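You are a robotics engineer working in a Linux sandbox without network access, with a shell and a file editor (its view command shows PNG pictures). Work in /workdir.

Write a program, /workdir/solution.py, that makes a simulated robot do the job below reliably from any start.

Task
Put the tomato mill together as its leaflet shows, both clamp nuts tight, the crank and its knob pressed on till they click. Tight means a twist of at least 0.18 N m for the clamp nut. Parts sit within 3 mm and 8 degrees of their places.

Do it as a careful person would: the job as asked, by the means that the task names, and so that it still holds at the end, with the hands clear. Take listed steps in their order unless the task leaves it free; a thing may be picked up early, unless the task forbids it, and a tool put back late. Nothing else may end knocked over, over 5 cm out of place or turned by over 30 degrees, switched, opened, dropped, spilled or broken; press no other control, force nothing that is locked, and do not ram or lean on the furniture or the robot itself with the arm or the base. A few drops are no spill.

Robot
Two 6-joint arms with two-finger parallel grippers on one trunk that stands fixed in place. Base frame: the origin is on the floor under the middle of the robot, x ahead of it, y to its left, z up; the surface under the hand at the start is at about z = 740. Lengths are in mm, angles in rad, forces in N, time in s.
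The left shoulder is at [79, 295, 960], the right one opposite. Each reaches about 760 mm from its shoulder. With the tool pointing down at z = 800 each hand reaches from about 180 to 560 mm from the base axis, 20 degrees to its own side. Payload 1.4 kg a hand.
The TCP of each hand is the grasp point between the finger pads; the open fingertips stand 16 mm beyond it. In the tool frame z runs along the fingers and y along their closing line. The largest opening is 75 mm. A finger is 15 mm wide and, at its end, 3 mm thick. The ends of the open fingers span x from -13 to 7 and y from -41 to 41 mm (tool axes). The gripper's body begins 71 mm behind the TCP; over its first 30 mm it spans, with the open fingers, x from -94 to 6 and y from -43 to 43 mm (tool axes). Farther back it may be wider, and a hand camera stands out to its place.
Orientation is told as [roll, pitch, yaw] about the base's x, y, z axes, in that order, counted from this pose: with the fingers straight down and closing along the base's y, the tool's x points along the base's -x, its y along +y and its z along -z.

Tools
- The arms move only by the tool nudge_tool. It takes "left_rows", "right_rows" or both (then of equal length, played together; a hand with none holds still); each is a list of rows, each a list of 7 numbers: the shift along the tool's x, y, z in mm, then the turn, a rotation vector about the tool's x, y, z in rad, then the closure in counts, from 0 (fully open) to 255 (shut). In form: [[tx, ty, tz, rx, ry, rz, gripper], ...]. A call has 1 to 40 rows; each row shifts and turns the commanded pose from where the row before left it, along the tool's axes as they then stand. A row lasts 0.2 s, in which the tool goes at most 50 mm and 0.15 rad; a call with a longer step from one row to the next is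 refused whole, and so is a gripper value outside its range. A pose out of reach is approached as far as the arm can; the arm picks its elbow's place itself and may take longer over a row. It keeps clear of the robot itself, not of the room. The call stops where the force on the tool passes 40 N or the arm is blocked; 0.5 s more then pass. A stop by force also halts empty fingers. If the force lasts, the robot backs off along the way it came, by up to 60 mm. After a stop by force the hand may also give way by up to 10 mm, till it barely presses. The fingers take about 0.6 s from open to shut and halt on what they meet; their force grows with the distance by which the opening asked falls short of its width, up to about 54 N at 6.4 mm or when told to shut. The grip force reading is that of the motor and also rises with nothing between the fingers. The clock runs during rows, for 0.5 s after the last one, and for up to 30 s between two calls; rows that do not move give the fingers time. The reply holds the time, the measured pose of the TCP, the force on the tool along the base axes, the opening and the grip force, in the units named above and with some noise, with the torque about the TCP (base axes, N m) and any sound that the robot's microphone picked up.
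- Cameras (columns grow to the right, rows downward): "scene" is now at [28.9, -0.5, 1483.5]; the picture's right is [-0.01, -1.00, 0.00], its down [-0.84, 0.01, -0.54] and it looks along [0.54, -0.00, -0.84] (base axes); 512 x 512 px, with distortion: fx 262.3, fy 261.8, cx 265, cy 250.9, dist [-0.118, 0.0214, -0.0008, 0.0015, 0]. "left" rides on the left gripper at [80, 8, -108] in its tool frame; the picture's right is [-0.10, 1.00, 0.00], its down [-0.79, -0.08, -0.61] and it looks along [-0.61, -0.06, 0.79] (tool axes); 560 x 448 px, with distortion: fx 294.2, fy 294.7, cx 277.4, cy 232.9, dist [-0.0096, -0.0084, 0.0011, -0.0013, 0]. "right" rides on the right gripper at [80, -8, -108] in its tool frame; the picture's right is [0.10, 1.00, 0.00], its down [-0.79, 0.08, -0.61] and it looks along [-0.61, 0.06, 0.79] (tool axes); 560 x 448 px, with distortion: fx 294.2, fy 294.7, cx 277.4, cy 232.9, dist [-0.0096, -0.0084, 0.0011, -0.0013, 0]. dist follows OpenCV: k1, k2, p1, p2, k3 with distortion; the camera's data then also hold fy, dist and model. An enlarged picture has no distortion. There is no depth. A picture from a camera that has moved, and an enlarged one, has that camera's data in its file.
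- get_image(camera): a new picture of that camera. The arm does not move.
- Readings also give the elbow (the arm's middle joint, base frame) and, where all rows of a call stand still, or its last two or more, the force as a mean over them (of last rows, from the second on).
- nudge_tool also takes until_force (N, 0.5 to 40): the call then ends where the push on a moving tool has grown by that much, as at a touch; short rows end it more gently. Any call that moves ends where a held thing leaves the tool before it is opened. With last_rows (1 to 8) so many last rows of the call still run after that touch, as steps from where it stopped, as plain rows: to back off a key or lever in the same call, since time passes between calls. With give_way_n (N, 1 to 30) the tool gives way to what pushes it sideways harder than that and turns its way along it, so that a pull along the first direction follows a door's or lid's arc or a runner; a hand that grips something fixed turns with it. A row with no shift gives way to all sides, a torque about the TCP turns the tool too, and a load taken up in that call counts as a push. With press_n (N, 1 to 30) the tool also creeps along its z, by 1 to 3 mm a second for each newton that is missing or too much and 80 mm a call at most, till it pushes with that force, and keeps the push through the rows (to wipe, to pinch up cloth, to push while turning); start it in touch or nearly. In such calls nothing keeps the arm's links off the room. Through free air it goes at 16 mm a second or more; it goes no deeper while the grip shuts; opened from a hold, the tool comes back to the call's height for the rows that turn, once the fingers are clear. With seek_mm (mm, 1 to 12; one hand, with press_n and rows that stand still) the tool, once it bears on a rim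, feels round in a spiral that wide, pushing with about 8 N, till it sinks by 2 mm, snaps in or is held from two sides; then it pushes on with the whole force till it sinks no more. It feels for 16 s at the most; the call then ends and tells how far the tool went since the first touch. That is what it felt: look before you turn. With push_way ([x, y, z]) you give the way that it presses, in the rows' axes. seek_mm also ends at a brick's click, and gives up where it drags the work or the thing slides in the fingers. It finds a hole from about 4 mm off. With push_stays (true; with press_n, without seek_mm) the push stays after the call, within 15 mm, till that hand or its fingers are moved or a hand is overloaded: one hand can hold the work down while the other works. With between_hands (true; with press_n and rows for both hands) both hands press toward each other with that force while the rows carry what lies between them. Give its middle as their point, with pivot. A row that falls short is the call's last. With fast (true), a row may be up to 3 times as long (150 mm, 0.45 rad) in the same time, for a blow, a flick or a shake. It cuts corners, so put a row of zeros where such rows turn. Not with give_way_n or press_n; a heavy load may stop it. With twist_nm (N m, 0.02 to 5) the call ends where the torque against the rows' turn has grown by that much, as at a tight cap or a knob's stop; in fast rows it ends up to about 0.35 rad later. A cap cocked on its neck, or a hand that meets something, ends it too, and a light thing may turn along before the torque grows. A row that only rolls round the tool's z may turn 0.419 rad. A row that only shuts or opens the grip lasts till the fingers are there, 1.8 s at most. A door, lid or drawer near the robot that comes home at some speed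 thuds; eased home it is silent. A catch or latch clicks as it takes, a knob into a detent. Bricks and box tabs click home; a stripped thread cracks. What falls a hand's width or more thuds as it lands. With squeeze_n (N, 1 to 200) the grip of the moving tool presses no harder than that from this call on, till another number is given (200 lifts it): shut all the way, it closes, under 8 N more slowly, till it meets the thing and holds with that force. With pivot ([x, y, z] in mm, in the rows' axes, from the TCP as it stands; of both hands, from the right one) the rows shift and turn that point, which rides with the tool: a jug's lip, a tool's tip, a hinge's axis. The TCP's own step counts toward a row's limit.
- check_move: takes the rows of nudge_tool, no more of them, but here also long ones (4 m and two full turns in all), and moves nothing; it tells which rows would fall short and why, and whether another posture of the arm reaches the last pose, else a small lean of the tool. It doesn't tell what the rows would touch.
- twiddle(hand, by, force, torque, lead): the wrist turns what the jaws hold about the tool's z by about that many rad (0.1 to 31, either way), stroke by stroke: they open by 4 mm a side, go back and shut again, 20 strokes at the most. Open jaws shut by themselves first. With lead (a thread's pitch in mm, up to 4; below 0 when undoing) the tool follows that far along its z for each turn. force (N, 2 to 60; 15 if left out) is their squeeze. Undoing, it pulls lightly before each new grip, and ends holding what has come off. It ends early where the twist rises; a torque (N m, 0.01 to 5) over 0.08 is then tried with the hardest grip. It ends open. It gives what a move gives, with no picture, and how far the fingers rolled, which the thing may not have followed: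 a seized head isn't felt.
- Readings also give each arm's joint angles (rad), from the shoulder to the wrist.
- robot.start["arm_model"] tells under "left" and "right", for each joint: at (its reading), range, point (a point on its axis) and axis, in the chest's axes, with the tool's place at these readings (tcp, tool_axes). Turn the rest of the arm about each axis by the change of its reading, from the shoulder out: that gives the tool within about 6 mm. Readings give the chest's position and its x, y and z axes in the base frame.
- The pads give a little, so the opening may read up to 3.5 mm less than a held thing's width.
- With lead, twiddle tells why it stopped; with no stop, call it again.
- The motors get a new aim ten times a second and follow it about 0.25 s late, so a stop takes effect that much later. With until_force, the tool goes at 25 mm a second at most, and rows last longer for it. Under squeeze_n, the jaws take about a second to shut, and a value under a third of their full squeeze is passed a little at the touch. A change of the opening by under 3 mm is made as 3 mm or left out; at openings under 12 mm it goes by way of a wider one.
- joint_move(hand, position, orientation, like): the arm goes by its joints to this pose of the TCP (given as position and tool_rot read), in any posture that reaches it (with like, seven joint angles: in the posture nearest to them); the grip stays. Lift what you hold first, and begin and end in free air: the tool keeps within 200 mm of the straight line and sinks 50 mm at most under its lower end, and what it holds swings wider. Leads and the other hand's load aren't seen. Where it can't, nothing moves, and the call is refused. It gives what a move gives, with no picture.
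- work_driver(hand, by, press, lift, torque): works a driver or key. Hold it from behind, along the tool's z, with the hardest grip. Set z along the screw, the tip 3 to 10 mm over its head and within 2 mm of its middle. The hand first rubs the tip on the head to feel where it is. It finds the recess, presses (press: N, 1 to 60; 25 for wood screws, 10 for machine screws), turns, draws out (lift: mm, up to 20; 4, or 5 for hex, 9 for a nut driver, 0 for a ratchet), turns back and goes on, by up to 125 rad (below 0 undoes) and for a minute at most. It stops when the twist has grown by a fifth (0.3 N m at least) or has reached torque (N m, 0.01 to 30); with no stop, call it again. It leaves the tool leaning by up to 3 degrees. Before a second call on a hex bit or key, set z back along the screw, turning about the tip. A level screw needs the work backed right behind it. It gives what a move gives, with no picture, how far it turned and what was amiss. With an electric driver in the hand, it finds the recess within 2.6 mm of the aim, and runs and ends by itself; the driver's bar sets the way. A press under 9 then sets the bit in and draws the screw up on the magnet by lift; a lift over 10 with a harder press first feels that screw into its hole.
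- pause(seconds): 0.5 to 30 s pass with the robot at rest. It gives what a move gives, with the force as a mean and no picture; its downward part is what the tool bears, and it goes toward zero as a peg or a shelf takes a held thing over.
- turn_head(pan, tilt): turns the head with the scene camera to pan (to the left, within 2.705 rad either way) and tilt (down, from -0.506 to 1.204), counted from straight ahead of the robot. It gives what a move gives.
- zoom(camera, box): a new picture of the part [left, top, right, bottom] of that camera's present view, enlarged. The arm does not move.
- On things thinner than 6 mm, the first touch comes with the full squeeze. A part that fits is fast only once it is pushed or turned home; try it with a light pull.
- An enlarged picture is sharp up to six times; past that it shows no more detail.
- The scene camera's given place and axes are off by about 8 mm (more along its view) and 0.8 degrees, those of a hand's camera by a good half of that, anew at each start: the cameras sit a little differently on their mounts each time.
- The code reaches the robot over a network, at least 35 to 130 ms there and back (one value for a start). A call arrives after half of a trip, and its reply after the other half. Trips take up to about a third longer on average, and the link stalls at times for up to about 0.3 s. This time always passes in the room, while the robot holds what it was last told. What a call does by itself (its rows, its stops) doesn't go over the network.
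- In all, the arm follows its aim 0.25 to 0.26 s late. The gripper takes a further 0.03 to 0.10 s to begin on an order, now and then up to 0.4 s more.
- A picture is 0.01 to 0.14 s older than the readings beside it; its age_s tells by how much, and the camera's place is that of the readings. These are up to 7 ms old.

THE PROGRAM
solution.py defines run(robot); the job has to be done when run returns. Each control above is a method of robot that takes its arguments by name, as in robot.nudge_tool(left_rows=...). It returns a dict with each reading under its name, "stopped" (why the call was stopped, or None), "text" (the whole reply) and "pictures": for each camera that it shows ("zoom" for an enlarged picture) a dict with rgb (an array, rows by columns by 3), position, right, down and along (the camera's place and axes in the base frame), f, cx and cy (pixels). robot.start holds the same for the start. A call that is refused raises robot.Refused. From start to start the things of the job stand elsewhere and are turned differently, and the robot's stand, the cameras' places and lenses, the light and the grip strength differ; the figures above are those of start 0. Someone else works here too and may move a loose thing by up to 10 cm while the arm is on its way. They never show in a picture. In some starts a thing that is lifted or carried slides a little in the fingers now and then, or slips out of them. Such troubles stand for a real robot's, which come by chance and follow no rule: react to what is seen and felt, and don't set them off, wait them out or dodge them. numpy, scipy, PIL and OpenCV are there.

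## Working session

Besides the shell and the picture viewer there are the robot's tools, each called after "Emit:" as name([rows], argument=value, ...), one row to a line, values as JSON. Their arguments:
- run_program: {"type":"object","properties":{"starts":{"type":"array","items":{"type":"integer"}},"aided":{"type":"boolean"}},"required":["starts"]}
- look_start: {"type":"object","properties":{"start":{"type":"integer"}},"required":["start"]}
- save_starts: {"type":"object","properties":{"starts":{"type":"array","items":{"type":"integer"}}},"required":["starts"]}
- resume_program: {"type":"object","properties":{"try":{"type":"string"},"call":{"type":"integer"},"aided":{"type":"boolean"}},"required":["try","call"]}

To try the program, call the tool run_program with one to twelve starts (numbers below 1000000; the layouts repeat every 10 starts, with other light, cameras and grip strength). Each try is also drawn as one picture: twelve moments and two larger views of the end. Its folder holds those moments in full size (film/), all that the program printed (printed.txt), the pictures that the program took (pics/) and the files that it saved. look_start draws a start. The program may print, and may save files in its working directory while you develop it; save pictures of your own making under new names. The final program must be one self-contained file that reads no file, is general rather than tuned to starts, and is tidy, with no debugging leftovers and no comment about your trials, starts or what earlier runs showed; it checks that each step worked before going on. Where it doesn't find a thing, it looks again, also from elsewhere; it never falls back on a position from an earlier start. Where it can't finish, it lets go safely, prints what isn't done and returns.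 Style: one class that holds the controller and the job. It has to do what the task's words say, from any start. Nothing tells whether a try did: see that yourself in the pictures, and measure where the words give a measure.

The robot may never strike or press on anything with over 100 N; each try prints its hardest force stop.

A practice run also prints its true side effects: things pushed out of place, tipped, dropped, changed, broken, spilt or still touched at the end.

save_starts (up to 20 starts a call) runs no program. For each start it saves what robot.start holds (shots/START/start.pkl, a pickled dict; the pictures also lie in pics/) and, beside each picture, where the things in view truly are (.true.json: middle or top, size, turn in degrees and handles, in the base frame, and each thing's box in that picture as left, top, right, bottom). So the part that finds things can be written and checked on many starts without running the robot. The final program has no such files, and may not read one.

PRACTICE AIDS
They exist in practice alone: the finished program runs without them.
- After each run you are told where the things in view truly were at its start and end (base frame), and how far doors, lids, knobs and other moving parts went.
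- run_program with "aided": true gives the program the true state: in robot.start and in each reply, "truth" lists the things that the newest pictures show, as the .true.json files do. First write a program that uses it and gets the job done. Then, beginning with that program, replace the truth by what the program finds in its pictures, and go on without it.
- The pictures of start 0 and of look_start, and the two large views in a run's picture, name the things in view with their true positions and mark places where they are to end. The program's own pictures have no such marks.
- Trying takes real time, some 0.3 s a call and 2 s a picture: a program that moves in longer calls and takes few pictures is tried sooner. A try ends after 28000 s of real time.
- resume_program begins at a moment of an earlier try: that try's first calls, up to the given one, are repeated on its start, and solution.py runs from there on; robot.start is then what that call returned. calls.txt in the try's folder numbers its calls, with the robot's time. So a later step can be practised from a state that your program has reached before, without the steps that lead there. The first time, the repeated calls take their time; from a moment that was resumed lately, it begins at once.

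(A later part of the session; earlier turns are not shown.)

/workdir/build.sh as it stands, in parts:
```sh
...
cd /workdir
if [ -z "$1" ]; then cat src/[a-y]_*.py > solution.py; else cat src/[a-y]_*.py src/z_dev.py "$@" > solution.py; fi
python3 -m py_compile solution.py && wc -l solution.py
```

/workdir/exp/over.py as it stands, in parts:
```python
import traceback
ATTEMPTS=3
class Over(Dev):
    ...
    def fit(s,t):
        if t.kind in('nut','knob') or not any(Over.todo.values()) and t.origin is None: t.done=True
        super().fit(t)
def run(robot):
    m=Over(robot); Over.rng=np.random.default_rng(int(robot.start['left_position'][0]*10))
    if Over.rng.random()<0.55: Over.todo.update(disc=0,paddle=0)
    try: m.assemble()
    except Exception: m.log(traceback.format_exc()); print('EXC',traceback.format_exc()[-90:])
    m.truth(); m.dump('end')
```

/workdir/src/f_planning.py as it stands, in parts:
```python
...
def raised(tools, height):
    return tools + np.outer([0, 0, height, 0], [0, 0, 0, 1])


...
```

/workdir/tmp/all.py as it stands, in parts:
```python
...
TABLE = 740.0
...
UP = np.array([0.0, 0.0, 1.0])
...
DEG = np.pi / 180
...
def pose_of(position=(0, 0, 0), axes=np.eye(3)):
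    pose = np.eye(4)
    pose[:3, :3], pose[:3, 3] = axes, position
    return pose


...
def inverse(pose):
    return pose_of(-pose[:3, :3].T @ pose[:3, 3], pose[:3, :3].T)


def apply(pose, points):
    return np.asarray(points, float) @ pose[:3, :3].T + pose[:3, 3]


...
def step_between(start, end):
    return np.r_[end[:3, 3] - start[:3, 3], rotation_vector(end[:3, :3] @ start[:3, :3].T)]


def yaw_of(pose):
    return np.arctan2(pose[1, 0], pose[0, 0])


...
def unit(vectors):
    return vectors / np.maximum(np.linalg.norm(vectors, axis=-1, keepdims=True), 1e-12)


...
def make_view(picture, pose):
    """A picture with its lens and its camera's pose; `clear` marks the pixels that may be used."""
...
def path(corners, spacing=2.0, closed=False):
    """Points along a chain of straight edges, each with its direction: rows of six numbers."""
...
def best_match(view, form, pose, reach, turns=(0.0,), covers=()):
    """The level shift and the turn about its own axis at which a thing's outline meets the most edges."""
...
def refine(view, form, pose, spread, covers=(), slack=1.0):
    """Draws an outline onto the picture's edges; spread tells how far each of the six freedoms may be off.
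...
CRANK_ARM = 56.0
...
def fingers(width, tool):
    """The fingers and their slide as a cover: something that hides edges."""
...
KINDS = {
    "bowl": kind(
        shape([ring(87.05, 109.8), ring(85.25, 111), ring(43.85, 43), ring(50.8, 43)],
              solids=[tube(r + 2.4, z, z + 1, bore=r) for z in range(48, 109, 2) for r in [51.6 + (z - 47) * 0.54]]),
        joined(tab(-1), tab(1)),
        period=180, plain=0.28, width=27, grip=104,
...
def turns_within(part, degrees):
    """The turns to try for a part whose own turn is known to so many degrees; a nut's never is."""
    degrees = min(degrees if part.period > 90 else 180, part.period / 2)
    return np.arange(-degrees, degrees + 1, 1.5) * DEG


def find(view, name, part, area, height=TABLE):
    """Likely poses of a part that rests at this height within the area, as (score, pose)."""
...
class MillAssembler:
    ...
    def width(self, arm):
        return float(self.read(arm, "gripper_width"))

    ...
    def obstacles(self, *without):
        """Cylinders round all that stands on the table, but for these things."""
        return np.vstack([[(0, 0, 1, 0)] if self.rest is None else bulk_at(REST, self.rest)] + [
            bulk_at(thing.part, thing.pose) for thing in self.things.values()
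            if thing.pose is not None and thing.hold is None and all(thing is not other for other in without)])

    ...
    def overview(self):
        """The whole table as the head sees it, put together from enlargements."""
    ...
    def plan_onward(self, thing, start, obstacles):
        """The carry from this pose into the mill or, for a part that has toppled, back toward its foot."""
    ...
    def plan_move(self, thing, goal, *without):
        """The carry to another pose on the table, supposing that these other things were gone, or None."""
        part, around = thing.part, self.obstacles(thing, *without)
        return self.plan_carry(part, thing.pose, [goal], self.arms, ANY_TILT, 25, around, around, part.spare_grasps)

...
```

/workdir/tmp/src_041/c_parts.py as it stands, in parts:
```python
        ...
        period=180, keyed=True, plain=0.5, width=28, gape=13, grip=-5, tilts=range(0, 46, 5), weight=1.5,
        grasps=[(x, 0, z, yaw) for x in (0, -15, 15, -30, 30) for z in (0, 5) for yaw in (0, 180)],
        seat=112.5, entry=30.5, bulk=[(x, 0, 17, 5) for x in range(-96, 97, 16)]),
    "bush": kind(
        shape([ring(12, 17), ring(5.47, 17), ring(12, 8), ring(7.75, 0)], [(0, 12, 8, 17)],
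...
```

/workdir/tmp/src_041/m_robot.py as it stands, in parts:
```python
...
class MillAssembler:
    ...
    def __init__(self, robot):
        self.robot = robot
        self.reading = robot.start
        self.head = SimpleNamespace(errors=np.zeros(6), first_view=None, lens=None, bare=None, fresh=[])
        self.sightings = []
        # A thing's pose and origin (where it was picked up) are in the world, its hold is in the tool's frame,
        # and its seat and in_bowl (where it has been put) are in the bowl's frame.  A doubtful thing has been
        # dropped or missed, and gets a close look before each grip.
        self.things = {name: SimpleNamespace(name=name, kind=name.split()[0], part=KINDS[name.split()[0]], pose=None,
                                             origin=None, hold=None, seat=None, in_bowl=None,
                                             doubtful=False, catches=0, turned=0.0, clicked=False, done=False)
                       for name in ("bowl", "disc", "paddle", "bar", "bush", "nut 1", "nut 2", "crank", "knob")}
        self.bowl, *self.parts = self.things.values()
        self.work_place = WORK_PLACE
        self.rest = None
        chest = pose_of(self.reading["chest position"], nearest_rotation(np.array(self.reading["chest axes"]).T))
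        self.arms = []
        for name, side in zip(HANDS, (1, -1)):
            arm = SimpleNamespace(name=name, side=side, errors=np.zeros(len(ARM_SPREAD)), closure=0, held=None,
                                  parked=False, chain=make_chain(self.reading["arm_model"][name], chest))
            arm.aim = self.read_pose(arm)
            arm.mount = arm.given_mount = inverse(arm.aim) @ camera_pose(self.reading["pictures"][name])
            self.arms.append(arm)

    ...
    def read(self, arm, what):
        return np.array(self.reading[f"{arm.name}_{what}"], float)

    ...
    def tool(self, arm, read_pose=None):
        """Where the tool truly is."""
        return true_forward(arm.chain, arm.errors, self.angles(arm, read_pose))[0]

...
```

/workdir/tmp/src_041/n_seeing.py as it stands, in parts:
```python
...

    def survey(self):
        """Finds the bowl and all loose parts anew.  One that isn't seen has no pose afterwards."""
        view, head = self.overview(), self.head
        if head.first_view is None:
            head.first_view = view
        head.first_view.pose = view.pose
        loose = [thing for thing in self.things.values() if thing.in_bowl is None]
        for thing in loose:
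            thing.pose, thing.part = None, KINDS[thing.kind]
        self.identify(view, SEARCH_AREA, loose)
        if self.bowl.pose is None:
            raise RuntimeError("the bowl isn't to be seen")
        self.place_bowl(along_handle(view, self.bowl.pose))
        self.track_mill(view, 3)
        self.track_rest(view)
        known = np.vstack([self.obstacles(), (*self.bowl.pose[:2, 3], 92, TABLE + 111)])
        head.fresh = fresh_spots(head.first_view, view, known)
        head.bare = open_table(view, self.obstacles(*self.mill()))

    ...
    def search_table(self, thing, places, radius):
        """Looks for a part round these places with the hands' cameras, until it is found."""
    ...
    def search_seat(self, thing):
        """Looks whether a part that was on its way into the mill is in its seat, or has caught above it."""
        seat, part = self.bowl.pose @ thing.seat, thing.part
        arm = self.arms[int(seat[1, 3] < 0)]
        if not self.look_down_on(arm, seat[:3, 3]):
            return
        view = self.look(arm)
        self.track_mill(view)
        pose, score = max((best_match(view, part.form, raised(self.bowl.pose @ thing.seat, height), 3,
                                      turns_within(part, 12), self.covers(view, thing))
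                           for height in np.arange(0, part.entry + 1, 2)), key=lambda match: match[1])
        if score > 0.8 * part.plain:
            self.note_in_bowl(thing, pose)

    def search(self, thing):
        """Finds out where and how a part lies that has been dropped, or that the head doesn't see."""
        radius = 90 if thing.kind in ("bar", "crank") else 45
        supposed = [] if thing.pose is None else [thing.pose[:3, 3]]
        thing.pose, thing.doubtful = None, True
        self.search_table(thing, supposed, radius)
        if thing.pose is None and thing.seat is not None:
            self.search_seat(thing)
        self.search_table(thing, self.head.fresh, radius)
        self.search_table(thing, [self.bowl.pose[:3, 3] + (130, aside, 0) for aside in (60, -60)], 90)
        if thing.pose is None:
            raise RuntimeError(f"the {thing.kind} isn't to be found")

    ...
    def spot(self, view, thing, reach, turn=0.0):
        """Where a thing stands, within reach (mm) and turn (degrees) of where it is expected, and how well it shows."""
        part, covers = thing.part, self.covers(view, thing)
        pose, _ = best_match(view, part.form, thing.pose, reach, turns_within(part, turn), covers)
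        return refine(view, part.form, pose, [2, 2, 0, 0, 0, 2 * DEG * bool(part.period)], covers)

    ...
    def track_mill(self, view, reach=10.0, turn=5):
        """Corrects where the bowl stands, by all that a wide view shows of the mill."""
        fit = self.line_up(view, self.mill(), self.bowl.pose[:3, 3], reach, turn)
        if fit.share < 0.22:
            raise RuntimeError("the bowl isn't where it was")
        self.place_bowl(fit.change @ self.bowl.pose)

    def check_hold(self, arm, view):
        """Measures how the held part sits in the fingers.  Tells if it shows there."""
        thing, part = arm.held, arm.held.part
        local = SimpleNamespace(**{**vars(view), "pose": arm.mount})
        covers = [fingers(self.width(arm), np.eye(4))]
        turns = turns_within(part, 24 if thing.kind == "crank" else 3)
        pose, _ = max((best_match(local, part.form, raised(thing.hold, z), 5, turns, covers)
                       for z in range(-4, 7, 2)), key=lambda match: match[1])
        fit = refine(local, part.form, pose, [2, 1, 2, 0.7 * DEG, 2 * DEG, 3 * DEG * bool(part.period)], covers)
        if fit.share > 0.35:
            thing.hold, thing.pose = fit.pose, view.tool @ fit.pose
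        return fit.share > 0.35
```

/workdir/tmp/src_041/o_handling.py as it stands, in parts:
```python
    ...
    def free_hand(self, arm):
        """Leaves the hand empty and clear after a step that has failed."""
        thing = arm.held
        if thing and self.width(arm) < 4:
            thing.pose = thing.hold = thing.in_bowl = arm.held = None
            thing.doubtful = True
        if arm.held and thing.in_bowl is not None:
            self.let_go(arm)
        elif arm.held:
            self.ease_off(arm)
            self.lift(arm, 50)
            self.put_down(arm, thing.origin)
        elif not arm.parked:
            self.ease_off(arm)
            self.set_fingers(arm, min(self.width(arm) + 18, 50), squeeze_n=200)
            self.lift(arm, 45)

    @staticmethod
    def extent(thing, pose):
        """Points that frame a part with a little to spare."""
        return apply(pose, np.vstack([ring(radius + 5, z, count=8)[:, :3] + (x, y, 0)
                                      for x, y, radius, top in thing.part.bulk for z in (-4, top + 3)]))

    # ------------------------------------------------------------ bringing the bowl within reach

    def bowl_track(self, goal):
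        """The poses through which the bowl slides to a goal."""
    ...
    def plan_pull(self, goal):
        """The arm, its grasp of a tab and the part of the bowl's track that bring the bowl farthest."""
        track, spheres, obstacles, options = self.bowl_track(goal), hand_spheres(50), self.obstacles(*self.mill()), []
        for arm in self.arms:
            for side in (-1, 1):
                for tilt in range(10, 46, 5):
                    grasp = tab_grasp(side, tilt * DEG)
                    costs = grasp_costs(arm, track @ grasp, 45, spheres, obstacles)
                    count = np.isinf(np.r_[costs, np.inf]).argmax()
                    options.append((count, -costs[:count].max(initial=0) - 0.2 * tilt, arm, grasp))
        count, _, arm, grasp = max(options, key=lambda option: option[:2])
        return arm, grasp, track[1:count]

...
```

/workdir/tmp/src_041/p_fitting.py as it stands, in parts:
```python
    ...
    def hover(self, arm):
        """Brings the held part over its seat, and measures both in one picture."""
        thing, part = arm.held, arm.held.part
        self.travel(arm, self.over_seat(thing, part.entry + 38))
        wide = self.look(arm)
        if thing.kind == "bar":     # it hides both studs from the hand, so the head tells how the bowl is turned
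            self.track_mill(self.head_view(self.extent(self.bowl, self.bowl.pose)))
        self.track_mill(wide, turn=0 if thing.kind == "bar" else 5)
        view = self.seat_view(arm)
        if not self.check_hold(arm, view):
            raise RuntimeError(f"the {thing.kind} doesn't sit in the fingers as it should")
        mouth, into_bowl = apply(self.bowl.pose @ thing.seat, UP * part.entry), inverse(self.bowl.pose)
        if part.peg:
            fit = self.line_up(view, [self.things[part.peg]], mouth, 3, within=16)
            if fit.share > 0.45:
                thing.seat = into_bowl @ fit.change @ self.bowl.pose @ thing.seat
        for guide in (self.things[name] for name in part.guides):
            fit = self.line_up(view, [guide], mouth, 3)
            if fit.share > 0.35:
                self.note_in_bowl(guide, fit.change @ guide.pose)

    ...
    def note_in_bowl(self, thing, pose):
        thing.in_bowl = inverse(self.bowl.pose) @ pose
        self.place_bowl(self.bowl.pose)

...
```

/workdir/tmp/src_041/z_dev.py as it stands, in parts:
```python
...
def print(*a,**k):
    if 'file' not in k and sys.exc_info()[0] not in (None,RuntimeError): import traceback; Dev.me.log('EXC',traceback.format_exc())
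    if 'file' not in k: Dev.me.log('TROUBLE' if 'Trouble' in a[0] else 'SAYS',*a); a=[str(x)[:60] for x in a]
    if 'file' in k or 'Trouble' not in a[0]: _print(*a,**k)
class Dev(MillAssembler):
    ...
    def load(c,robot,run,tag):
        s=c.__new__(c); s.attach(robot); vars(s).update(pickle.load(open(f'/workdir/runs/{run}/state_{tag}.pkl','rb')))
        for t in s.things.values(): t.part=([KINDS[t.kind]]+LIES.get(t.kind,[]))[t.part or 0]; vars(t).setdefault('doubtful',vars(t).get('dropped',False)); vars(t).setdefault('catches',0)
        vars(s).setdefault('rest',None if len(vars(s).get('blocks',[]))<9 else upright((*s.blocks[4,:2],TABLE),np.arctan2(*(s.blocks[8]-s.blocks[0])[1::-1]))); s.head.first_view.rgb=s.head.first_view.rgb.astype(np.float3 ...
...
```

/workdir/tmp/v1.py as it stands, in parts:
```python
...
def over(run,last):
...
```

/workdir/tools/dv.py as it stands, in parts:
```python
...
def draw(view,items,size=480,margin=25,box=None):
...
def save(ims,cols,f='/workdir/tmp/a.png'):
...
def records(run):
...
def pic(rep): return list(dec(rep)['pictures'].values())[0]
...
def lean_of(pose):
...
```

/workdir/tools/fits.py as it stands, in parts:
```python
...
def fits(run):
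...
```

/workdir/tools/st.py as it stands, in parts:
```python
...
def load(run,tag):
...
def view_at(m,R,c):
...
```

```bash
cd /workdir && cat > tmp/h.py <<'EOF'
import sys,re,collections; sys.path.insert(0,'/workdir/tools')
from st import *
from fits import fits
def wide(local,part,hold,width):
    covers=[fingers(width,np.eye(4))]
    pose,sc=max((best_match(local,part.form,hold@pose_of(-UP*z),5,turns_within(part,30)[::2] if part.period>90 else turns_within(part,30),covers) for z in np.arange(-4,part.height-part.grip,2)),key=lambda m:m[1])
    return refine(local,part.form,pose,[2,1,2,0.7*DEG,2*DEG,3*DEG*bool(part.period)],covers),covers
if sys.argv[1]=='one':
    m=load('042_start207','end'); F=fits('042_start207'); f=[f for f in F if f['name']=='paddle' and f['by']=='check_hold'][0]; ims=[]
    for n in ('146_zoom','150_zoom','181_zoom'):
        j=json.load(open(f'runs/041_start207/pics/{n}.json')); j['rgb']=np.array(Image.open(f'runs/041_start207/pics/{n}.png').convert('RGB'))
        v=make_view(j,m.arms[1].mount); t0=time.time(); fit,c=wide(v,KINDS['paddle'],f['pose'],8); print(n,fit.share,step_between(np.eye(4),inverse(f['pose'])@fit.pose)*[1,1,1,57,57,57],time.time()-t0)
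        ims.append(draw(v,[(KINDS['paddle'].form,fit.pose,c)],400))
    save(ims,3)
else:
    D=collections.defaultdict(list)
    for d in sorted(glob.glob('runs/039_*')+glob.glob('runs/042_*')+glob.glob('runs/033_*')):
        for f in fits(d[5:]):
            if f['by']=='check_hold': D[f['name']].append((round(f['share'],2),d[5:],f))
    for n,v in D.items():
        v.sort(key=lambda e:e[0]); print(n,len(v),[e[0] for e in v[:8]],v[len(v)//2][0])
        if n not in KINDS: continue
        for s,run,f in v[:3]:
            R=records(run); m=load(run,'end'); arm,view=view_at(m,R,f['call']); view.pose=arm.mount
            fit,_=wide(view,KINDS[n],f['pose'],m.width(arm)); print('   ',run,f['call'],s,'%.2f'%fit.share,step_between(np.eye(4),inverse(f['pose'])@fit.pose)*[1,1,1,57,57,57])
EOF
python3 tmp/h.py one; python3 tmp/h.py all
```

```text
146_zoom 0.7031851961333281 [ -0.12   2.8  -18.44  -1.11  -0.    -0.14] 1.0882863998413086
150_zoom 0.7184726123246629 [ -0.12   2.79 -18.5   -1.03  -0.03   0.07] 1.103895902633667
181_zoom 0.7084630904700471 [ -0.14  -1.5    1.78   0.23   0.06 -10.18] 1.1195979118347168
nut 88 [0.64, 0.65, 0.66, 0.66, 0.67, 0.67, 0.69, 0.69] 0.77
    039_start104 413 0.64 0.64 [-0.02 -0.    0.   -0.01  0.07 -0.02]
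    033_start96 391 0.65 0.65 [ 0.08  0.04  0.01  0.17 -0.39  0.17]
    033_start93 416 0.66 0.67 [ 0.05 -0.01  0.   -0.02 -0.22  0.06]
bush 40 [0.66, 0.67, 0.67, 0.67, 0.67, 0.68, 0.7, 0.71] 0.77
    042_start202 217 0.66 0.66 [ 0.01 -0.01 -0.01  0.02 -0.02  0.01]
    033_start96 287 0.67 0.67 [-0.03  0.06  0.05  0.02  0.07 -0.02]
    039_start100 236 0.67 0.67 [-0.02  0.03  0.02  0.01  0.01  0.  ]
crank 35 [0.52, 0.55, 0.57, 0.58, 0.59, 0.6, 0.6, 0.61] 0.65
    039_start104 544 0.52 0.52 [-0.05 -0.02  0.03 -0.08  0.13  0.01]
    033_start96 511 0.55 0.55 [-0.02 -0.   -0.01 -0.05  0.01  0.01]
    039_start107 547 0.57 0.57 [-0.01 -0.01  0.02  0.03  0.02  0.02]
disc 36 [0.7, 0.71, 0.74, 0.77, 0.78, 0.78, 0.79, 0.8] 0.85
    033_start93 125 0.7 0.70 [-0.  0.  0.  0. -0.  0.]
    039_start104 98 0.71 0.71 [-0.  0.  0.  0. -0.  0.]
    042_start207 73 0.74 0.74 [-0.    0.   -0.   -0.01  0.   -0.  ]
paddle 24 [0.55, 0.55, 0.55, 0.56, 0.58, 0.58, 0.58, 0.61] 0.64
    033_start93 158 0.55 0.55 [-0.    0.01  0.    0.01  0.   -0.02]
    033_start98 185 0.55 0.55 [-0.01 -0.   -0.   -0.01  0.02 -0.01]
    039_start108 171 0.55 0.55 [ 0.   -0.   -0.   -0.01 -0.    0.01]
bar 23 [0.57, 0.57, 0.58, 0.59, 0.6, 0.61, 0.63, 0.63] 0.65
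    033_start93 243 0.57 0.58 [-0.08  0.   -0.08  0.1   0.03 -0.  ]
    039_start109 170 0.57 0.56 [-0.09 -0.01 -0.06  0.01  0.01 -0.  ]
    033_start95 212 0.58 0.58 [-0.03 -0.01  0.02 -0.18  0.    0.  ]
knob 32 [0.82, 0.83, 0.84, 0.84, 0.84, 0.84, 0.84, 0.84] 0.87
    033_start98 608 0.82 0.82 [-0.02 -0.02  0.01 -0.1   0.06 -0.02]
    039_start101 72 0.83 0.84 [-0.01  0.02  0.02  0.02  0.05 -0.  ]
    033_start99 521 0.84 0.85 [-0.   -0.    0.01 -0.02  0.01 -0.  ]
check_hold 12 [0.26, 0.37, 0.41, 0.42, 0.42, 0.46, 0.46, 0.51] 0.46
```

View /workdir/tmp/a.png

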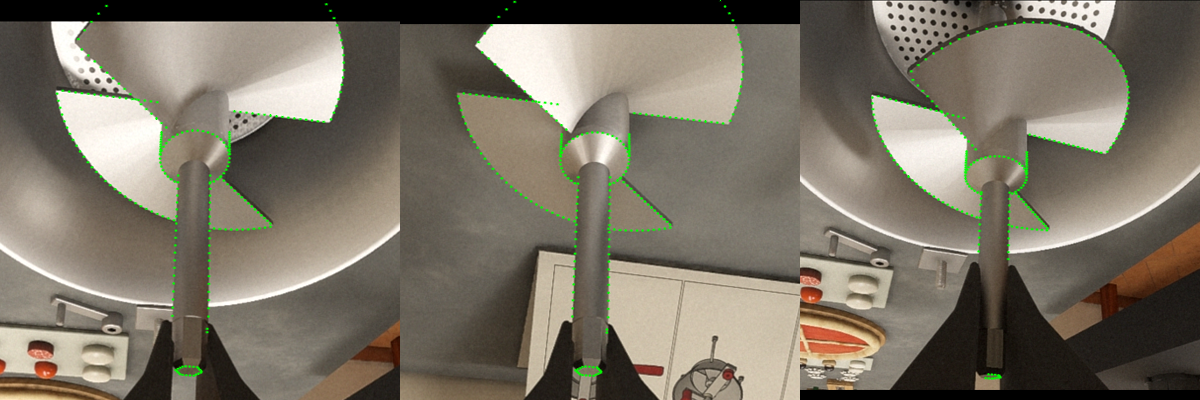

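```bash
cd /workdir && python3 - <<'EOF'
def sub(p,old,new):
    s=open(p).read(); assert s.count(old)==1,(p,old); open(p,'w').write(s.replace(old,new))
sub('src/n_seeing.py','''        """Measures how the held part sits in the fingers.  Tells if it shows there."""''','''        """Measures how the held part sits in the fingers, in which it may have slid.  Tells if it shows there."""''')
sub('src/n_seeing.py','''        turns = turns_within(part, 24 if thing.kind == "crank" else 3)
        pose, _ = max((best_match(local, part.form, raised(thing.hold, z), 5, turns, covers)
                       for z in range(-4, 7, 2)), key=lambda match: match[1])
''','''        turns = turns_within(part, 30 if thing.kind in ("paddle", "crank") else 3)
        slides = np.arange(-4, part.height - part.grip if part.righted is None else 7, 2)
        pose, _ = max((best_match(local, part.form, thing.hold @ pose_of(-UP * slide), 5, turns, covers)
                       for slide in slides), key=lambda match: match[1])
''')
sub('src/p_fitting.py','''        self.track_mill(wide, turn=0 if thing.kind == "bar" else 5)
''','''        self.track_mill(wide, turn=0 if thing.kind == "bar" else 5)
        if thing.kind == "knob":    # the crank turns freely, and takes the knob's seat with it
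            crank = self.things["crank"]
            self.note_in_bowl(crank, self.spot(wide, crank, 4, 45).pose)
            thing.seat[:2, 3] = apply(crank.in_bowl, (CRANK_ARM, 0, 0))[:2]
''')
sub('src/p_fitting.py','''        self.track_mill(view)
        fit = self.spot(view, thing, 6, 9)''','''        self.track_mill(view, 30, 8)
        fit = self.spot(view, thing, 6, 9)''')
sub('src/o_handling.py','''        """The arm, its grasp of a tab and the part of the bowl's track that bring the bowl farthest."""
''','''        """The arm, its grasp of a tab and the part of the bowl's track that bring the bowl farthest.

        The tab that goes ahead is the better one, as the bowl tilts when it is pushed.
        """
''')
sub('src/o_handling.py','''                    options.append((count, -costs[:count].max(initial=0) - 0.2 * tilt, arm, grasp))
''','''                    ahead = side * unit(goal[:2, 3] - self.bowl.pose[:2, 3]) @ self.bowl.pose[:2, 0]
                    options.append((count, 20 * ahead - costs[:count].max(initial=0) - 0.2 * tilt, arm, grasp))
''')
sub('src/n_seeing.py','''            thing.pose, thing.part = None, KINDS[thing.kind]
''','''            self.lose(thing)
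''')
sub('src/n_seeing.py','''    def survey(self):
''','''    @staticmethod
    def lose(thing):
        """Forgets how a thing stands, but for a note of where to look for it."""
        if thing.pose is not None:
            thing.last_seen = [thing.pose[:3, 3]]
        thing.pose, thing.part = None, KINDS[thing.kind]

    def survey(self):
''')
sub('src/n_seeing.py','''        supposed = [] if thing.pose is None else [thing.pose[:3, 3]]
        thing.pose, thing.doubtful = None, True
        self.search_table(thing, supposed, radius)
''','''        self.lose(thing)
        thing.doubtful = True
        beside_bowl = [place for place in thing.last_seen if np.linalg.norm((place - self.bowl.pose[:3, 3])[:2]) > 60]
        self.search_table(thing, beside_bowl, radius)
''')
sub('src/o_handling.py','''            thing.pose = thing.hold = thing.in_bowl = arm.held = None
            thing.doubtful = True
''','''            thing.pose = thing.hold = thing.in_bowl = arm.held = None
            thing.doubtful, thing.last_seen = True, [self.tool(arm)[:3, 3]]
''')
sub('src/m_robot.py','''origin=None, hold=None, seat=None, in_bowl=None,
''','''origin=None, hold=None, seat=None, in_bowl=None, last_seen=[],
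''')
for p in ('src/z_dev.py','tools/st.py'):
    sub(p,"vars(t).setdefault('doubtful',","vars(t).setdefault('last_seen',[]); vars(t).setdefault('doubtful',")
EOF
grep -n "def search(" -A18 src/n_seeing.py
```

```text
132:    def search(self, thing):
133-        """Finds out where and how a part lies that has been dropped, or that the head doesn't see."""
134-        radius = 90 if thing.kind in ("bar", "crank") else 45
135-        self.lose(thing)
136-        thing.doubtful = True
137-        beside_bowl = [place for place in thing.last_seen if np.linalg.norm((place - self.bowl.pose[:3, 3])[:2]) > 60]
138-        self.search_table(thing, beside_bowl, radius)
139-        if thing.pose is None and thing.seat is not None:
140-            self.search_seat(thing)
141-        self.search_table(thing, self.head.fresh, radius)
142-        self.search_table(thing, [self.bowl.pose[:3, 3] + (130, aside, 0) for aside in (60, -60)], 90)
143-        if thing.pose is None:
144-            raise RuntimeError(f"the {thing.kind} isn't to be found")
145-
146-    def place_bowl(self, pose):
147-        """Notes where the bowl stands, and with it all that is fitted to it."""
148-        self.bowl.pose = upright((*pose[:2, 3], TABLE + SAG), yaw_of(pose))
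149-        for thing in self.things.values():
150-            if thing.in_bowl is not None:
```

```bash
cd /workdir; tools/t 040 | cut -c1-330; cat > tmp/r.py <<'EOF'
import sys,re; sys.path.insert(0,'/workdir/tools')
from st import *
ims=[]
for s in (112,113,115,116,118,119):
    run=f'040_start{s}'; R=records(run); m=load(run,'end')
    z=[i for i,r in enumerate(R) if r[0]=='zoom' and r[1]['camera']=='scene'][-1]
    it=iter(range(z-5,z+1)); m.picture=lambda *a:pic(R[next(it)][2]); m.park=lambda a:None
    v=m.overview(); x,y=m.bowl.pose[:2,3]; n='crank' if s==112 else 'bar'
    f=sorted(find(v,n,KINDS[n],(x-90,x+90,y-90,y+90),TABLE+(117 if s==112 else 111)),key=lambda e:-e[0])
    T=[t for t in R[-1][2]['truth'] if t['name'].split()[-1]==n]
    print(s,[(round(float(a),2),p[:2,3].round(),round(yaw_of(p)/DEG)) for a,p in f[:2]],[(t['centre'],t['yaw'],t['tilt']) for t in T],[x.split('/')[-1][6:-4] for x in glob.glob(f'runs/{run}/state_rec*')])
    ims.append(draw(v,[(KINDS['bowl'].core,m.bowl.pose)]+[(KINDS[n].form,p) for _,p in f[:1]],400,60))
save(ims,3)
EOF
python3 tmp/r.py
```

```text
040_start112 | 42 nutR | 60 bushL | 85 PULL | 100 PULL | 113 discR 1 ok | 144 paddleR !!147 the paddle isn't where it was.!! | 162 paddleR -0 ok | 196 barR thud !!206 SLIP!! | 221 barR -0 ok | 256 bushL 19 s1+ 8 s1+ -0 ok | 294 crankL !!304 SLIP!! | 319 crankL | 337 crankL !!347 SLIP!! !!388 the crank isn't to be found.!! END t8
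040_start113 | 42 discR !!45 the disc isn't where it was.!! | 60 discL | 79 bushL | 93 nutR | 118 PULL | 138 discL !!148 SLIP!! 1 ok | 180 paddleR !!192 SLIP!! | 207 paddleR -2 ok | 243 barR !!253 SLIP!! !!304 the bar isn't to be found.!! !!355 the bar isn't to be found.!! END t859 r1689
040_start114 | 42 nutL | 59 bushL | 83 PULL | 95 discR thud !!109 SLIP!! 2 s1- ok | 143 paddleR !!156 SLIP!! !!205 the paddle isn't to be found.!! !!254 the paddle isn't to be found.!! END t586 r1254
040_start115 | 42 nutR | 64 PULL | 79 discR -0 ok | 118 paddleR -1 ok | 154 barR !!167 SLIP!! !!223 the bar isn't to be found.!! !!279 the bar isn't to be found.!! END t714 r1442
040_start116 | 42 knobL | 57 bushR | 79 PULL | 95 discR !!105 SLIP!! -0 ok | 135 paddleR !!148 SLIP!! -1 ok | 181 barR !!194 SLIP!! !!240 the bar isn't to be found.!! !!290 the bar isn't to be found.!! END t744 r1520
040_start117 | 42 bushL | 57 discR !!61 the disc isn't where it was.!! | 76 discR | 98 PULL | 119 discR !!129 SLIP!! 1 ok | 163 paddleR !!176 SLIP!! !!207 the paddle isn't to be found.!! !!238 the paddle isn't to be found.!! END t518 r1056
040_start118 | 42 nutL | 56 bushL | 74 nutR | 100 PULL | 116 discR 0 ok | 145 paddleR !!148 the paddle isn't where it was.!! | 163 paddleR -1 ok | 199 barR !!209 SLIP!! !!255 the bar isn't to be found.!! !!305 the bar isn't to be found.!! END t751 r1516
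040_start119 | 42 discR | 64 PULL | 76 discR 0 ok | 110 paddleR 0 ok | 144 barR !!154 SLIP!! !!200 the bar isn't to be found.!! !!252 the bar isn't to be found.!! END t604 r1243
112 [(0.69, array([430.,  74.]), -166), (0.53, array([562.,   5.]), -172)] [([404.0, 68.0, 871.0], -167.0, 0)] ['rec207', 'rec348', 'rec305', 'rec148', 'rec389']
113 [(0.57, array([395., -50.]), 84)] [([399.0, -48.0, 844.0], 71.0, 22)] ['rec356', 'rec149', 'rec46', 'rec305', 'rec193', 'rec254']
115 [(0.71, array([428., -14.]), 92)] [([424.0, -10.0, 854.0], 92.0, 7)] ['rec168', 'rec224', 'rec280']
116 [(0.9, array([442., -45.]), 78), (0.52, array([438., -61.]), 78)] [([439.0, -41.0, 854.0], 78.0, 3)] ['rec149', 'rec106', 'rec241', 'rec291', 'rec195']
118 [(0.95, array([438., -10.]), 92)] [([437.0, -13.0, 852.0], 92.0, 180)] ['rec256', 'rec210', 'rec149', 'rec306']
119 [(0.67, array([450., -59.]), 72)] [([449.0, -59.0, 854.0], 72.0, 7)] ['rec201', 'rec253', 'rec155']
```

View /workdir/tmp/a.png

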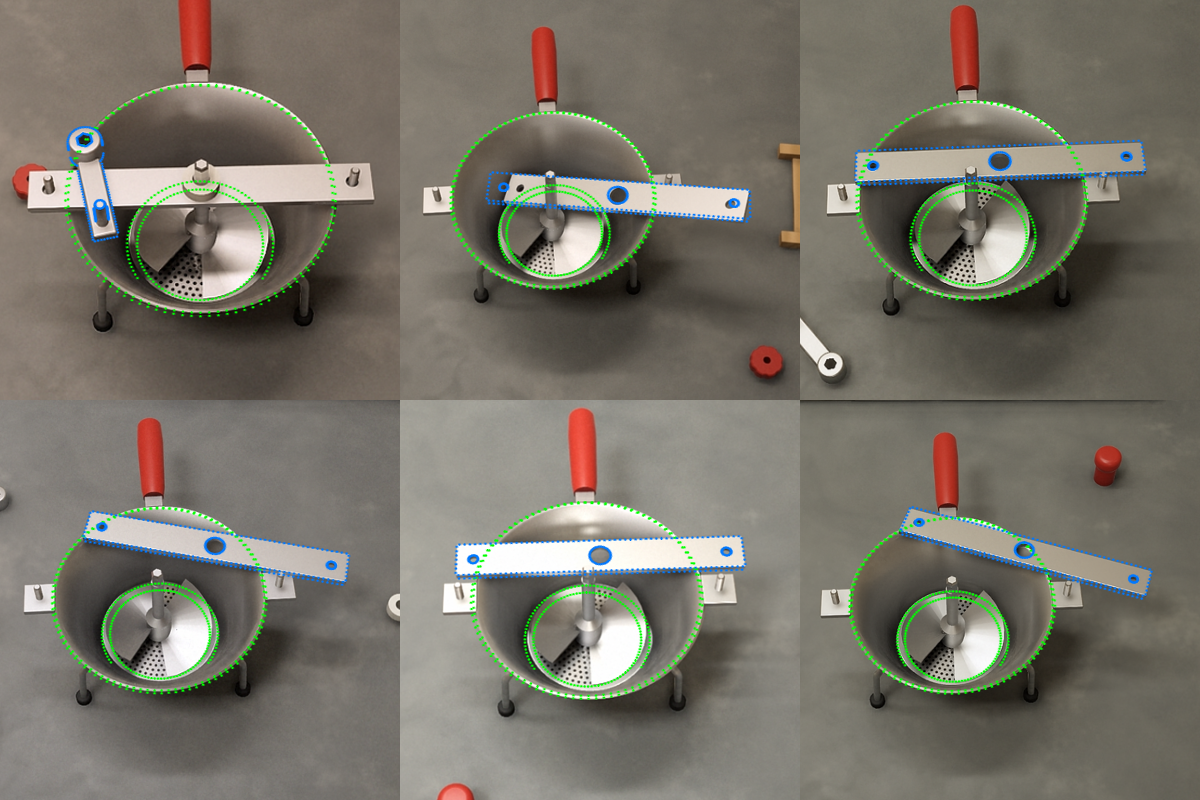

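```bash
cd /workdir && python3 - <<'EOF'
def sub(p,old,new):
    s=open(p).read(); assert s.count(old)==1,(p,old); open(p,'w').write(s.replace(old,new))
sub('src/n_seeing.py','''    def search(self, thing):
''','''    def search_top(self, thing):
        """Looks whether a long part has fallen across the bowl's rim or, once that is fitted, across the bar."""
        (x, y), height = self.bowl.pose[:2, 3], TABLE + KINDS["bar"].seat + (0 if thing.kind == "bar" else 5)
        found = find(self.overview(), thing.kind, thing.part, (x - 90, x + 90, y - 90, y + 90), height)
        score, pose = max(found, key=lambda match: match[0], default=(0, None))
        if score > 1.2 * thing.part.plain:
            thing.pose = pose

    def search(self, thing):
''')
sub('src/n_seeing.py','''(60, -60)], 90)
        if thing.pose is None:
''','''(60, -60)], 90)
        if thing.pose is None and long:
            self.search_top(thing)
        if thing.pose is None:
''')
sub('src/n_seeing.py','''        radius = 90 if thing.kind in ("bar", "crank") else 45
        self.lose(thing)
        thing.doubtful = True
''','''        self.lose(thing)
        thing.doubtful, long = True, thing.kind in ("bar", "crank")
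        radius = 90 if long else 45
''')
EOF
cat > tmp/r.py <<'EOF'
import sys,re; sys.path.insert(0,'/workdir/tools')
from st import *
for s in (112,113,115,116,118,119):
    run=f'040_start{s}'; R=records(run); m=load(run,'end')
    z=[i for i,r in enumerate(R) if r[0]=='zoom' and r[1]['camera']=='scene'][-1]
    it=iter(range(z-5,z+1)); m.picture=lambda *a:pic(R[next(it)][2]); m.park=lambda a:None
    t=m.things['crank' if s==112 else 'bar']; m.search_top(t)
    if t.pose is None: print(s,None); continue
    for p in (m.plan_onward(t,t.pose,m.obstacles(t)),m.plan_move(t,t.pose)):
        print(s,t.pose[:3,3],p and (p.arm.name,p.cost,(inverse(t.pose)@p.pick)[:3,3],180-lean_of(p.pick)/DEG))
EOF
python3 tmp/r.py
```

```text
112 [430.07  74.23 857.5 ] ('left', np.float64(17.67573978977363), array([ 1.22, -0.22, 25.14]), np.float64(14.999999993143746))
112 [430.07  74.23 857.5 ] ('left', np.float64(25.8835404245222), array([ 0.8 , -0.14, 24.89]), np.float64(9.999999993143774))
113 None
115 [427.02 -13.51 852.5 ] ('right', np.float64(37.11702723161417), array([-7.78,  0.  , 10.91]), np.float64(45.00000000062269))
115 [427.02 -13.51 852.5 ] ('right', np.float64(49.568655879217495), array([-7.78,  0.  , 10.91]), np.float64(45.00000000062269))
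116 [440.7  -45.33 852.5 ] None
116 [440.7  -45.33 852.5 ] None
118 [437.49 -10.3  852.5 ] ('right', np.float64(49.263406634987575), array([-18.67,  -0.  ,  12.11]), np.float64(30.00000000210565))
118 [437.49 -10.3  852.5 ] ('right', np.float64(64.24897471108514), array([-18.67,  -0.  ,  12.11]), np.float64(30.00000000210565))
119 [449.22 -58.58 852.5 ] ('right', np.float64(32.02508692627326), array([-3.67,  0.  , 12.11]), np.float64(30.00000001158938))
119 [449.22 -58.58 852.5 ] ('right', np.float64(45.601070445084964), array([-3.67,  0.  , 12.11]), np.float64(30.00000001158938))
```

```bash
cd /workdir && python3 - <<'EOF'
def sub(p,old,new):
    s=open(p).read(); assert s.count(old)==1,(p,old); open(p,'w').write(s.replace(old,new))
sub('src/c_parts.py','''for z in (0, 5) for yaw in (0, 180)],
''','''for z in (0, 5) for yaw in (0, 180)],
        spare_grasps=[(x, 0, 0, yaw) for x in (-45, 45, -60, 60) for yaw in (0, 180)],
''')
s=open('exp/over.py').read()
s=s.replace("if t.kind in('nut','knob') or not any(Over.todo.values()) and t.origin is None: t.done=True","if t.kind=='nut': t.done=True").replace("if Over.rng.random()<0.55: ","")
open('exp/over2.py','w').write(s.replace('ATTEMPTS=3','ATTEMPTS=4'))
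EOF
python3 tmp/r.py | grep ^116; ./build.sh exp/over2.py
```

```text
116 [440.7  -45.33 852.5 ] None
116 [440.7  -45.33 852.5 ] None
2105 solution.py
```

```bash
cd /workdir && sed -i '/spare_grasps=\[(x, 0, 0, yaw) for x in (-45, 45, -60, 60)/d' src/c_parts.py && ./build.sh exp/over2.py
```

```text
2104 solution.py
```

Emit:
run_program(starts=[120,121,122,123,124,125], aided=true)

```text
start 120: the program ran to its end; ended at 828 s after 365 calls; force stops 0; side effects: none; picture: runs/044_start120/film.png
truly, at the start (base frame, mm): tomato mill bowl middle [571.0, 99.0, 805.0], turned -87.0 degrees; sieve disc middle [446.0, -146.0, 751.0], turned 96.0 degrees; mill paddle middle [654.0, -129.0, 789.0], turned 101.0 degrees; bridge bar middle [514.0, -254.0, 754.0], turned 5.0 degrees; bearing bush middle [421.0, -44.0, 748.0], turned 143.0 degrees; clamp nut middle [367.0, 111.0, 747.0], turned -132.0 degrees; clamp nut middle [289.0, 160.0, 747.0], turned -60.0 degrees; mill crank middle [288.0, 251.0, 753.0], turned -73.0 degrees; crank knob middle [387.0, 245.0, 760.0], turned -6.0 degrees; wooden rest middle [514.0, -254.0, 746.0], turned 5.0 degrees; mozzarella slice middle [457.0, 378.0, 754.0], turned -90.0 degrees; sausage slice middle [523.0, 378.0, 754.0], turned -53.0 degrees; mozzarella slice middle [460.0, 442.0, 754.0], turned 90.0 degrees
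truly, at the end (base frame, mm): tomato mill bowl middle [449.0, 10.0, 805.0], turned -177.0 degrees; sieve disc middle [399.0, 8.0, 794.0], turned 119.0 degrees; mill paddle middle [399.0, 8.0, 834.0], turned -176.0 degrees; bridge bar middle [411.0, -2.0, 866.0], turned 91.0 degrees; bearing bush middle [312.0, -178.0, 748.0], turned -158.0 degrees; clamp nut middle [332.0, 359.0, 747.0], turned -132.0 degrees; clamp nut middle [289.0, 160.0, 747.0], turned -60.0 degrees; mill crank middle [288.0, 251.0, 753.0], turned -73.0 degrees; crank knob middle [387.0, 245.0, 760.0], turned -6.0 degrees; mozzarella slice middle [460.0, 442.0, 754.0], turned 90.0 degrees; mozzarella slice middle [457.0, 378.0, 754.0], turned -90.0 degrees; tomato half middle [526.0, 442.0, 756.0], turned 127.0 degrees; sausage slice middle [523.0, 378.0, 754.0], turned -53.0 degrees; prep board middle [557.0, 410.0, 744.0], turned -90.0 degrees; wooden rest middle [514.0, -254.0, 746.0], turned 5.0 degrees; tomato half middle [592.0, 442.0, 756.0], turned 164.0 degrees
Not fitted: bar, bush, nut 1, nut 2, crank, knob.

start 121: the program ran to its end; ended at 731 s after 336 calls; force stops 0; side effects: none; picture: runs/044_start121/film.png
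truly, at the start (base frame, mm): tomato mill bowl middle [565.0, -22.0, 805.0], turned -88.0 degrees; sieve disc middle [353.0, -139.0, 751.0], turned 116.0 degrees; mill paddle middle [538.0, -247.0, 789.0], turned 84.0 degrees; bridge bar middle [568.0, -345.0, 754.0], turned 7.0 degrees; bearing bush middle [405.0, -15.0, 748.0], turned -21.0 degrees; clamp nut middle [656.0, 172.0, 747.0], turned 141.0 degrees; clamp nut middle [446.0, 154.0, 747.0], turned -166.0 degrees; mill crank middle [354.0, 222.0, 753.0], turned 169.0 degrees; crank knob middle [360.0, 104.0, 760.0], turned 58.0 degrees; mozzarella slice middle [457.0, 278.0, 754.0], turned -90.0 degrees; mozzarella slice middle [460.0, 342.0, 754.0], turned 90.0 degrees; sausage slice middle [523.0, 278.0, 754.0], turned -53.0 degrees; wooden rest middle [568.0, -345.0, 746.0], turned 7.0 degrees
truly, at the end (base frame, mm): tomato mill bowl middle [451.0, 12.0, 805.0], turned -178.0 degrees; sieve disc middle [401.0, 11.0, 794.0], turned 168.0 degrees; mill paddle middle [401.0, 10.0, 834.0], turned -178.0 degrees; bridge bar middle [475.0, -82.0, 796.0], turned 63.0 degrees; bearing bush middle [285.0, -133.0, 748.0], turned -42.0 degrees; clamp nut middle [656.0, 172.0, 747.0], turned 141.0 degrees; clamp nut middle [446.0, 154.0, 747.0], turned -166.0 degrees; mill crank middle [354.0, 222.0, 753.0], turned 169.0 degrees; crank knob middle [260.0, 145.0, 760.0], turned 17.0 degrees; mozzarella slice middle [460.0, 342.0, 754.0], turned 90.0 degrees; mozzarella slice middle [457.0, 278.0, 754.0], turned -90.0 degrees; tomato half middle [526.0, 342.0, 756.0], turned 127.0 degrees; pizza base middle [557.0, 565.0, 761.0], turned -90.0 degrees; sausage slice middle [523.0, 278.0, 754.0], turned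 -53.0 degrees; wooden rest middle [568.0, -345.0, 746.0], turned 7.0 degrees; round board middle [557.0, 565.0, 746.0], turned 90.0 degrees
Not fitted: bar, bush, nut 1, nut 2, crank, knob.

start 122: the program ran to its end; ended at 1018 s after 574 calls; force stops 0; side effects: none; picture: runs/044_start122/film.png
truly, at the start (base frame, mm): tomato mill bowl middle [588.0, -84.0, 805.0], turned -86.0 degrees; sieve disc middle [398.0, -287.0, 751.0], turned 98.0 degrees; mill paddle middle [599.0, -290.0, 789.0], turned -1.0 degrees; bridge bar middle [542.0, -385.0, 754.0], turned -1.0 degrees; bearing bush middle [378.0, -44.0, 748.0], turned 45.0 degrees; clamp nut middle [309.0, -75.0, 747.0], turned 28.0 degrees; clamp nut middle [475.0, 127.0, 747.0], turned 161.0 degrees; mill crank middle [618.0, 133.0, 753.0], turned -30.0 degrees; crank knob middle [374.0, 198.0, 760.0], turned 27.0 degrees; mozzarella slice middle [460.0, 292.0, 754.0], turned 90.0 degrees; mozzarella slice middle [457.0, 228.0, 754.0], turned -90.0 degrees; tomato half middle [526.0, 292.0, 756.0], turned 127.0 degrees; sausage slice middle [523.0, 228.0, 754.0], turned -53.0 degrees; prep board middle [557.0, 260.0, 744.0], turned -90.0 degrees; tomato half middle [592.0, 292.0, 756.0], turned 164.0 degrees; sausage slice middle [589.0, 228.0, 754.0], turned -16.0 degrees
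truly, at the end (base frame, mm): tomato mill bowl middle [454.0, -6.0, 805.0], turned -179.0 degrees; sieve disc middle [403.0, -8.0, 794.0], turned 140.0 degrees; mill paddle middle [403.0, -8.0, 834.0], turned 2.0 degrees; bridge bar middle [403.0, -8.0, 855.0], turned 91.0 degrees; bearing bush middle [403.0, -7.0, 858.0], turned -24.0 degrees; clamp nut middle [321.0, -183.0, 747.0], turned 8.0 degrees; clamp nut middle [475.0, 127.0, 747.0], turned 161.0 degrees; mill crank middle [376.0, -8.0, 883.0], turned 180.0 degrees; crank knob middle [347.0, -8.0, 896.0], turned -76.0 degrees; mozzarella slice middle [460.0, 292.0, 754.0], turned 90.0 degrees; mozzarella slice middle [457.0, 228.0, 754.0], turned -90.0 degrees; pizza base middle [557.0, 515.0, 761.0], turned -90.0 degrees; tomato half middle [526.0, 292.0, 756.0], turned 127.0 degrees; wooden rest middle [542.0, -385.0, 746.0], turned -1.0 degrees; round board middle [557.0, 515.0, 746.0], turned 90.0 degrees; sausage slice middle [523.0, 228.0, 754.0], turned -53.0 degrees
The tomato mill is assembled.

start 123: the program ran to its end; ended at 1042 s after 537 calls; force stops 0; side effects: none; picture: runs/044_start123/film.png
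truly, at the start (base frame, mm): tomato mill bowl middle [582.0, 24.0, 805.0], turned -90.0 degrees; sieve disc middle [356.0, -114.0, 751.0], turned -100.0 degrees; mill paddle middle [651.0, -195.0, 789.0], turned 110.0 degrees; bridge bar middle [456.0, -231.0, 754.0], turned -6.0 degrees; bearing bush middle [392.0, 41.0, 748.0], turned 104.0 degrees; clamp nut middle [420.0, -17.0, 747.0], turned 80.0 degrees; clamp nut middle [503.0, 220.0, 747.0], turned -34.0 degrees; mill crank middle [579.0, 225.0, 753.0], turned -80.0 degrees; crank knob middle [410.0, 213.0, 760.0], turned 64.0 degrees; wooden rest middle [456.0, -231.0, 746.0], turned -6.0 degrees; mozzarella slice middle [507.0, 328.0, 754.0], turned -90.0 degrees; mozzarella slice middle [510.0, 392.0, 754.0], turned 90.0 degrees
truly, at the end (base frame, mm): tomato mill bowl middle [451.0, 15.0, 805.0], turned -176.0 degrees; sieve disc middle [400.0, 12.0, 794.0], turned -37.0 degrees; mill paddle middle [400.0, 12.0, 834.0], turned -178.0 degrees; bridge bar middle [400.0, 12.0, 855.0], turned 94.0 degrees; bearing bush middle [399.0, 12.0, 858.0], turned 177.0 degrees; clamp nut middle [334.0, 282.0, 747.0], turned -151.0 degrees; clamp nut middle [503.0, 220.0, 747.0], turned -34.0 degrees; mill crank middle [373.0, 10.0, 883.0], turned -177.0 degrees; crank knob middle [344.0, 9.0, 896.0], turned 26.0 degrees; mozzarella slice middle [510.0, 392.0, 754.0], turned 90.0 degrees; mozzarella slice middle [507.0, 328.0, 754.0], turned -90.0 degrees; wooden rest middle [456.0, -231.0, 746.0], turned -6.0 degrees; tomato half middle [576.0, 392.0, 756.0], turned 127.0 degrees; sausage slice middle [573.0, 328.0, 754.0], turned -53.0 degrees; prep board middle [607.0, 360.0, 744.0], turned -90.0 degrees
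The tomato mill is assembled.

start 124: the program ran to its end; ended at 658 s after 420 calls; force stops 0; side effects: none; picture: runs/044_start124/film.png
truly, at the start (base frame, mm): tomato mill bowl middle [513.0, 34.0, 805.0], turned -88.0 degrees; sieve disc middle [336.0, -205.0, 751.0], turned 138.0 degrees; mill paddle middle [559.0, -204.0, 789.0], turned 93.0 degrees; bridge bar middle [625.0, -309.0, 754.0], turned 11.0 degrees; bearing bush middle [362.0, 132.0, 748.0], turned 27.0 degrees; clamp nut middle [261.0, 102.0, 747.0], turned 179.0 degrees; clamp nut middle [329.0, -12.0, 747.0], turned 25.0 degrees; mill crank middle [530.0, 234.0, 753.0], turned 95.0 degrees; crank knob middle [424.0, 242.0, 760.0], turned 149.0 degrees; mozzarella slice middle [457.0, 328.0, 754.0], turned -90.0 degrees; mozzarella slice middle [460.0, 392.0, 754.0], turned 90.0 degrees; sausage slice middle [523.0, 328.0, 754.0], turned -53.0 degrees; tomato half middle [526.0, 392.0, 756.0], turned 127.0 degrees; prep board middle [557.0, 360.0, 744.0], turned -90.0 degrees
truly, at the end (base frame, mm): tomato mill bowl middle [443.0, 3.0, 805.0], turned -178.0 degrees; sieve disc middle [392.0, 1.0, 794.0], turned 160.0 degrees; mill paddle middle [392.0, 0.0, 834.0], turned -178.0 degrees; bridge bar middle [391.0, 0.0, 855.0], turned 92.0 degrees; bearing bush middle [391.0, 0.0, 858.0], turned 19.0 degrees; clamp nut middle [261.0, 102.0, 747.0], turned 179.0 degrees; clamp nut middle [291.0, 198.0, 747.0], turned 85.0 degrees; mill crank middle [364.0, -1.0, 883.0], turned -177.0 degrees; crank knob middle [336.0, -3.0, 896.0], turned 110.0 degrees; mozzarella slice middle [460.0, 392.0, 754.0], turned 90.0 degrees; mozzarella slice middle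 [458.0, 328.0, 754.0], turned -90.0 degrees; tomato half middle [526.0, 392.0, 756.0], turned 127.0 degrees; sausage slice middle [523.0, 328.0, 754.0], turned -53.0 degrees; prep board middle [557.0, 360.0, 744.0], turned -90.0 degrees; tomato half middle [592.0, 392.0, 756.0], turned 164.0 degrees; pizza base middle [557.0, 615.0, 761.0], turned -90.0 degrees
The tomato mill is assembled.

start 125: the program ran to its end; ended at 759 s after 339 calls; force stops 0; side effects: none; picture: runs/044_start125/film.png
truly, at the start (base frame, mm): tomato mill bowl middle [582.0, 74.0, 805.0], turned -90.0 degrees; sieve disc middle [497.0, -145.0, 751.0], turned -3.0 degrees; mill paddle middle [642.0, -142.0, 789.0], turned 105.0 degrees; bridge bar middle [528.0, -260.0, 754.0], turned 12.0 degrees; bearing bush middle [326.0, 221.0, 748.0], turned 157.0 degrees; clamp nut middle [426.0, -23.0, 747.0], turned -63.0 degrees; clamp nut middle [554.0, 261.0, 747.0], turned 21.0 degrees; mill crank middle [321.0, 142.0, 753.0], turned 41.0 degrees; crank knob middle [435.0, 239.0, 760.0], turned 33.0 degrees; wooden rest middle [528.0, -260.0, 746.0], turned 12.0 degrees; mozzarella slice middle [507.0, 378.0, 754.0], turned -90.0 degrees; mozzarella slice middle [510.0, 442.0, 754.0], turned 90.0 degrees; tomato half middle [576.0, 442.0, 756.0], turned 127.0 degrees; prep board middle [607.0, 410.0, 744.0], turned -90.0 degrees
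truly, at the end (base frame, mm): tomato mill bowl middle [449.0, 12.0, 805.0], turned -177.0 degrees; sieve disc middle [399.0, 11.0, 794.0], turned 20.0 degrees; mill paddle middle [399.0, 11.0, 834.0], turned -177.0 degrees; bridge bar middle [435.0, -36.0, 854.0], turned 79.0 degrees; bearing bush middle [326.0, 221.0, 748.0], turned 157.0 degrees; clamp nut middle [361.0, -218.0, 747.0], turned -74.0 degrees; clamp nut middle [554.0, 261.0, 747.0], turned 21.0 degrees; mill crank middle [321.0, 142.0, 753.0], turned 41.0 degrees; crank knob middle [435.0, 239.0, 760.0], turned 33.0 degrees; mozzarella slice middle [510.0, 442.0, 754.0], turned 90.0 degrees; mozzarella slice middle [507.0, 378.0, 754.0], turned -90.0 degrees; tomato half middle [576.0, 442.0, 756.0], turned 127.0 degrees; sausage slice middle [573.0, 378.0, 754.0], turned -53.0 degrees; wooden rest middle [528.0, -260.0, 746.0], turned 12.0 degrees; prep board middle [607.0, 410.0, 744.0], turned -90.0 degrees
Not fitted: bar, bush, nut 1, nut 2, crank, knob.
```

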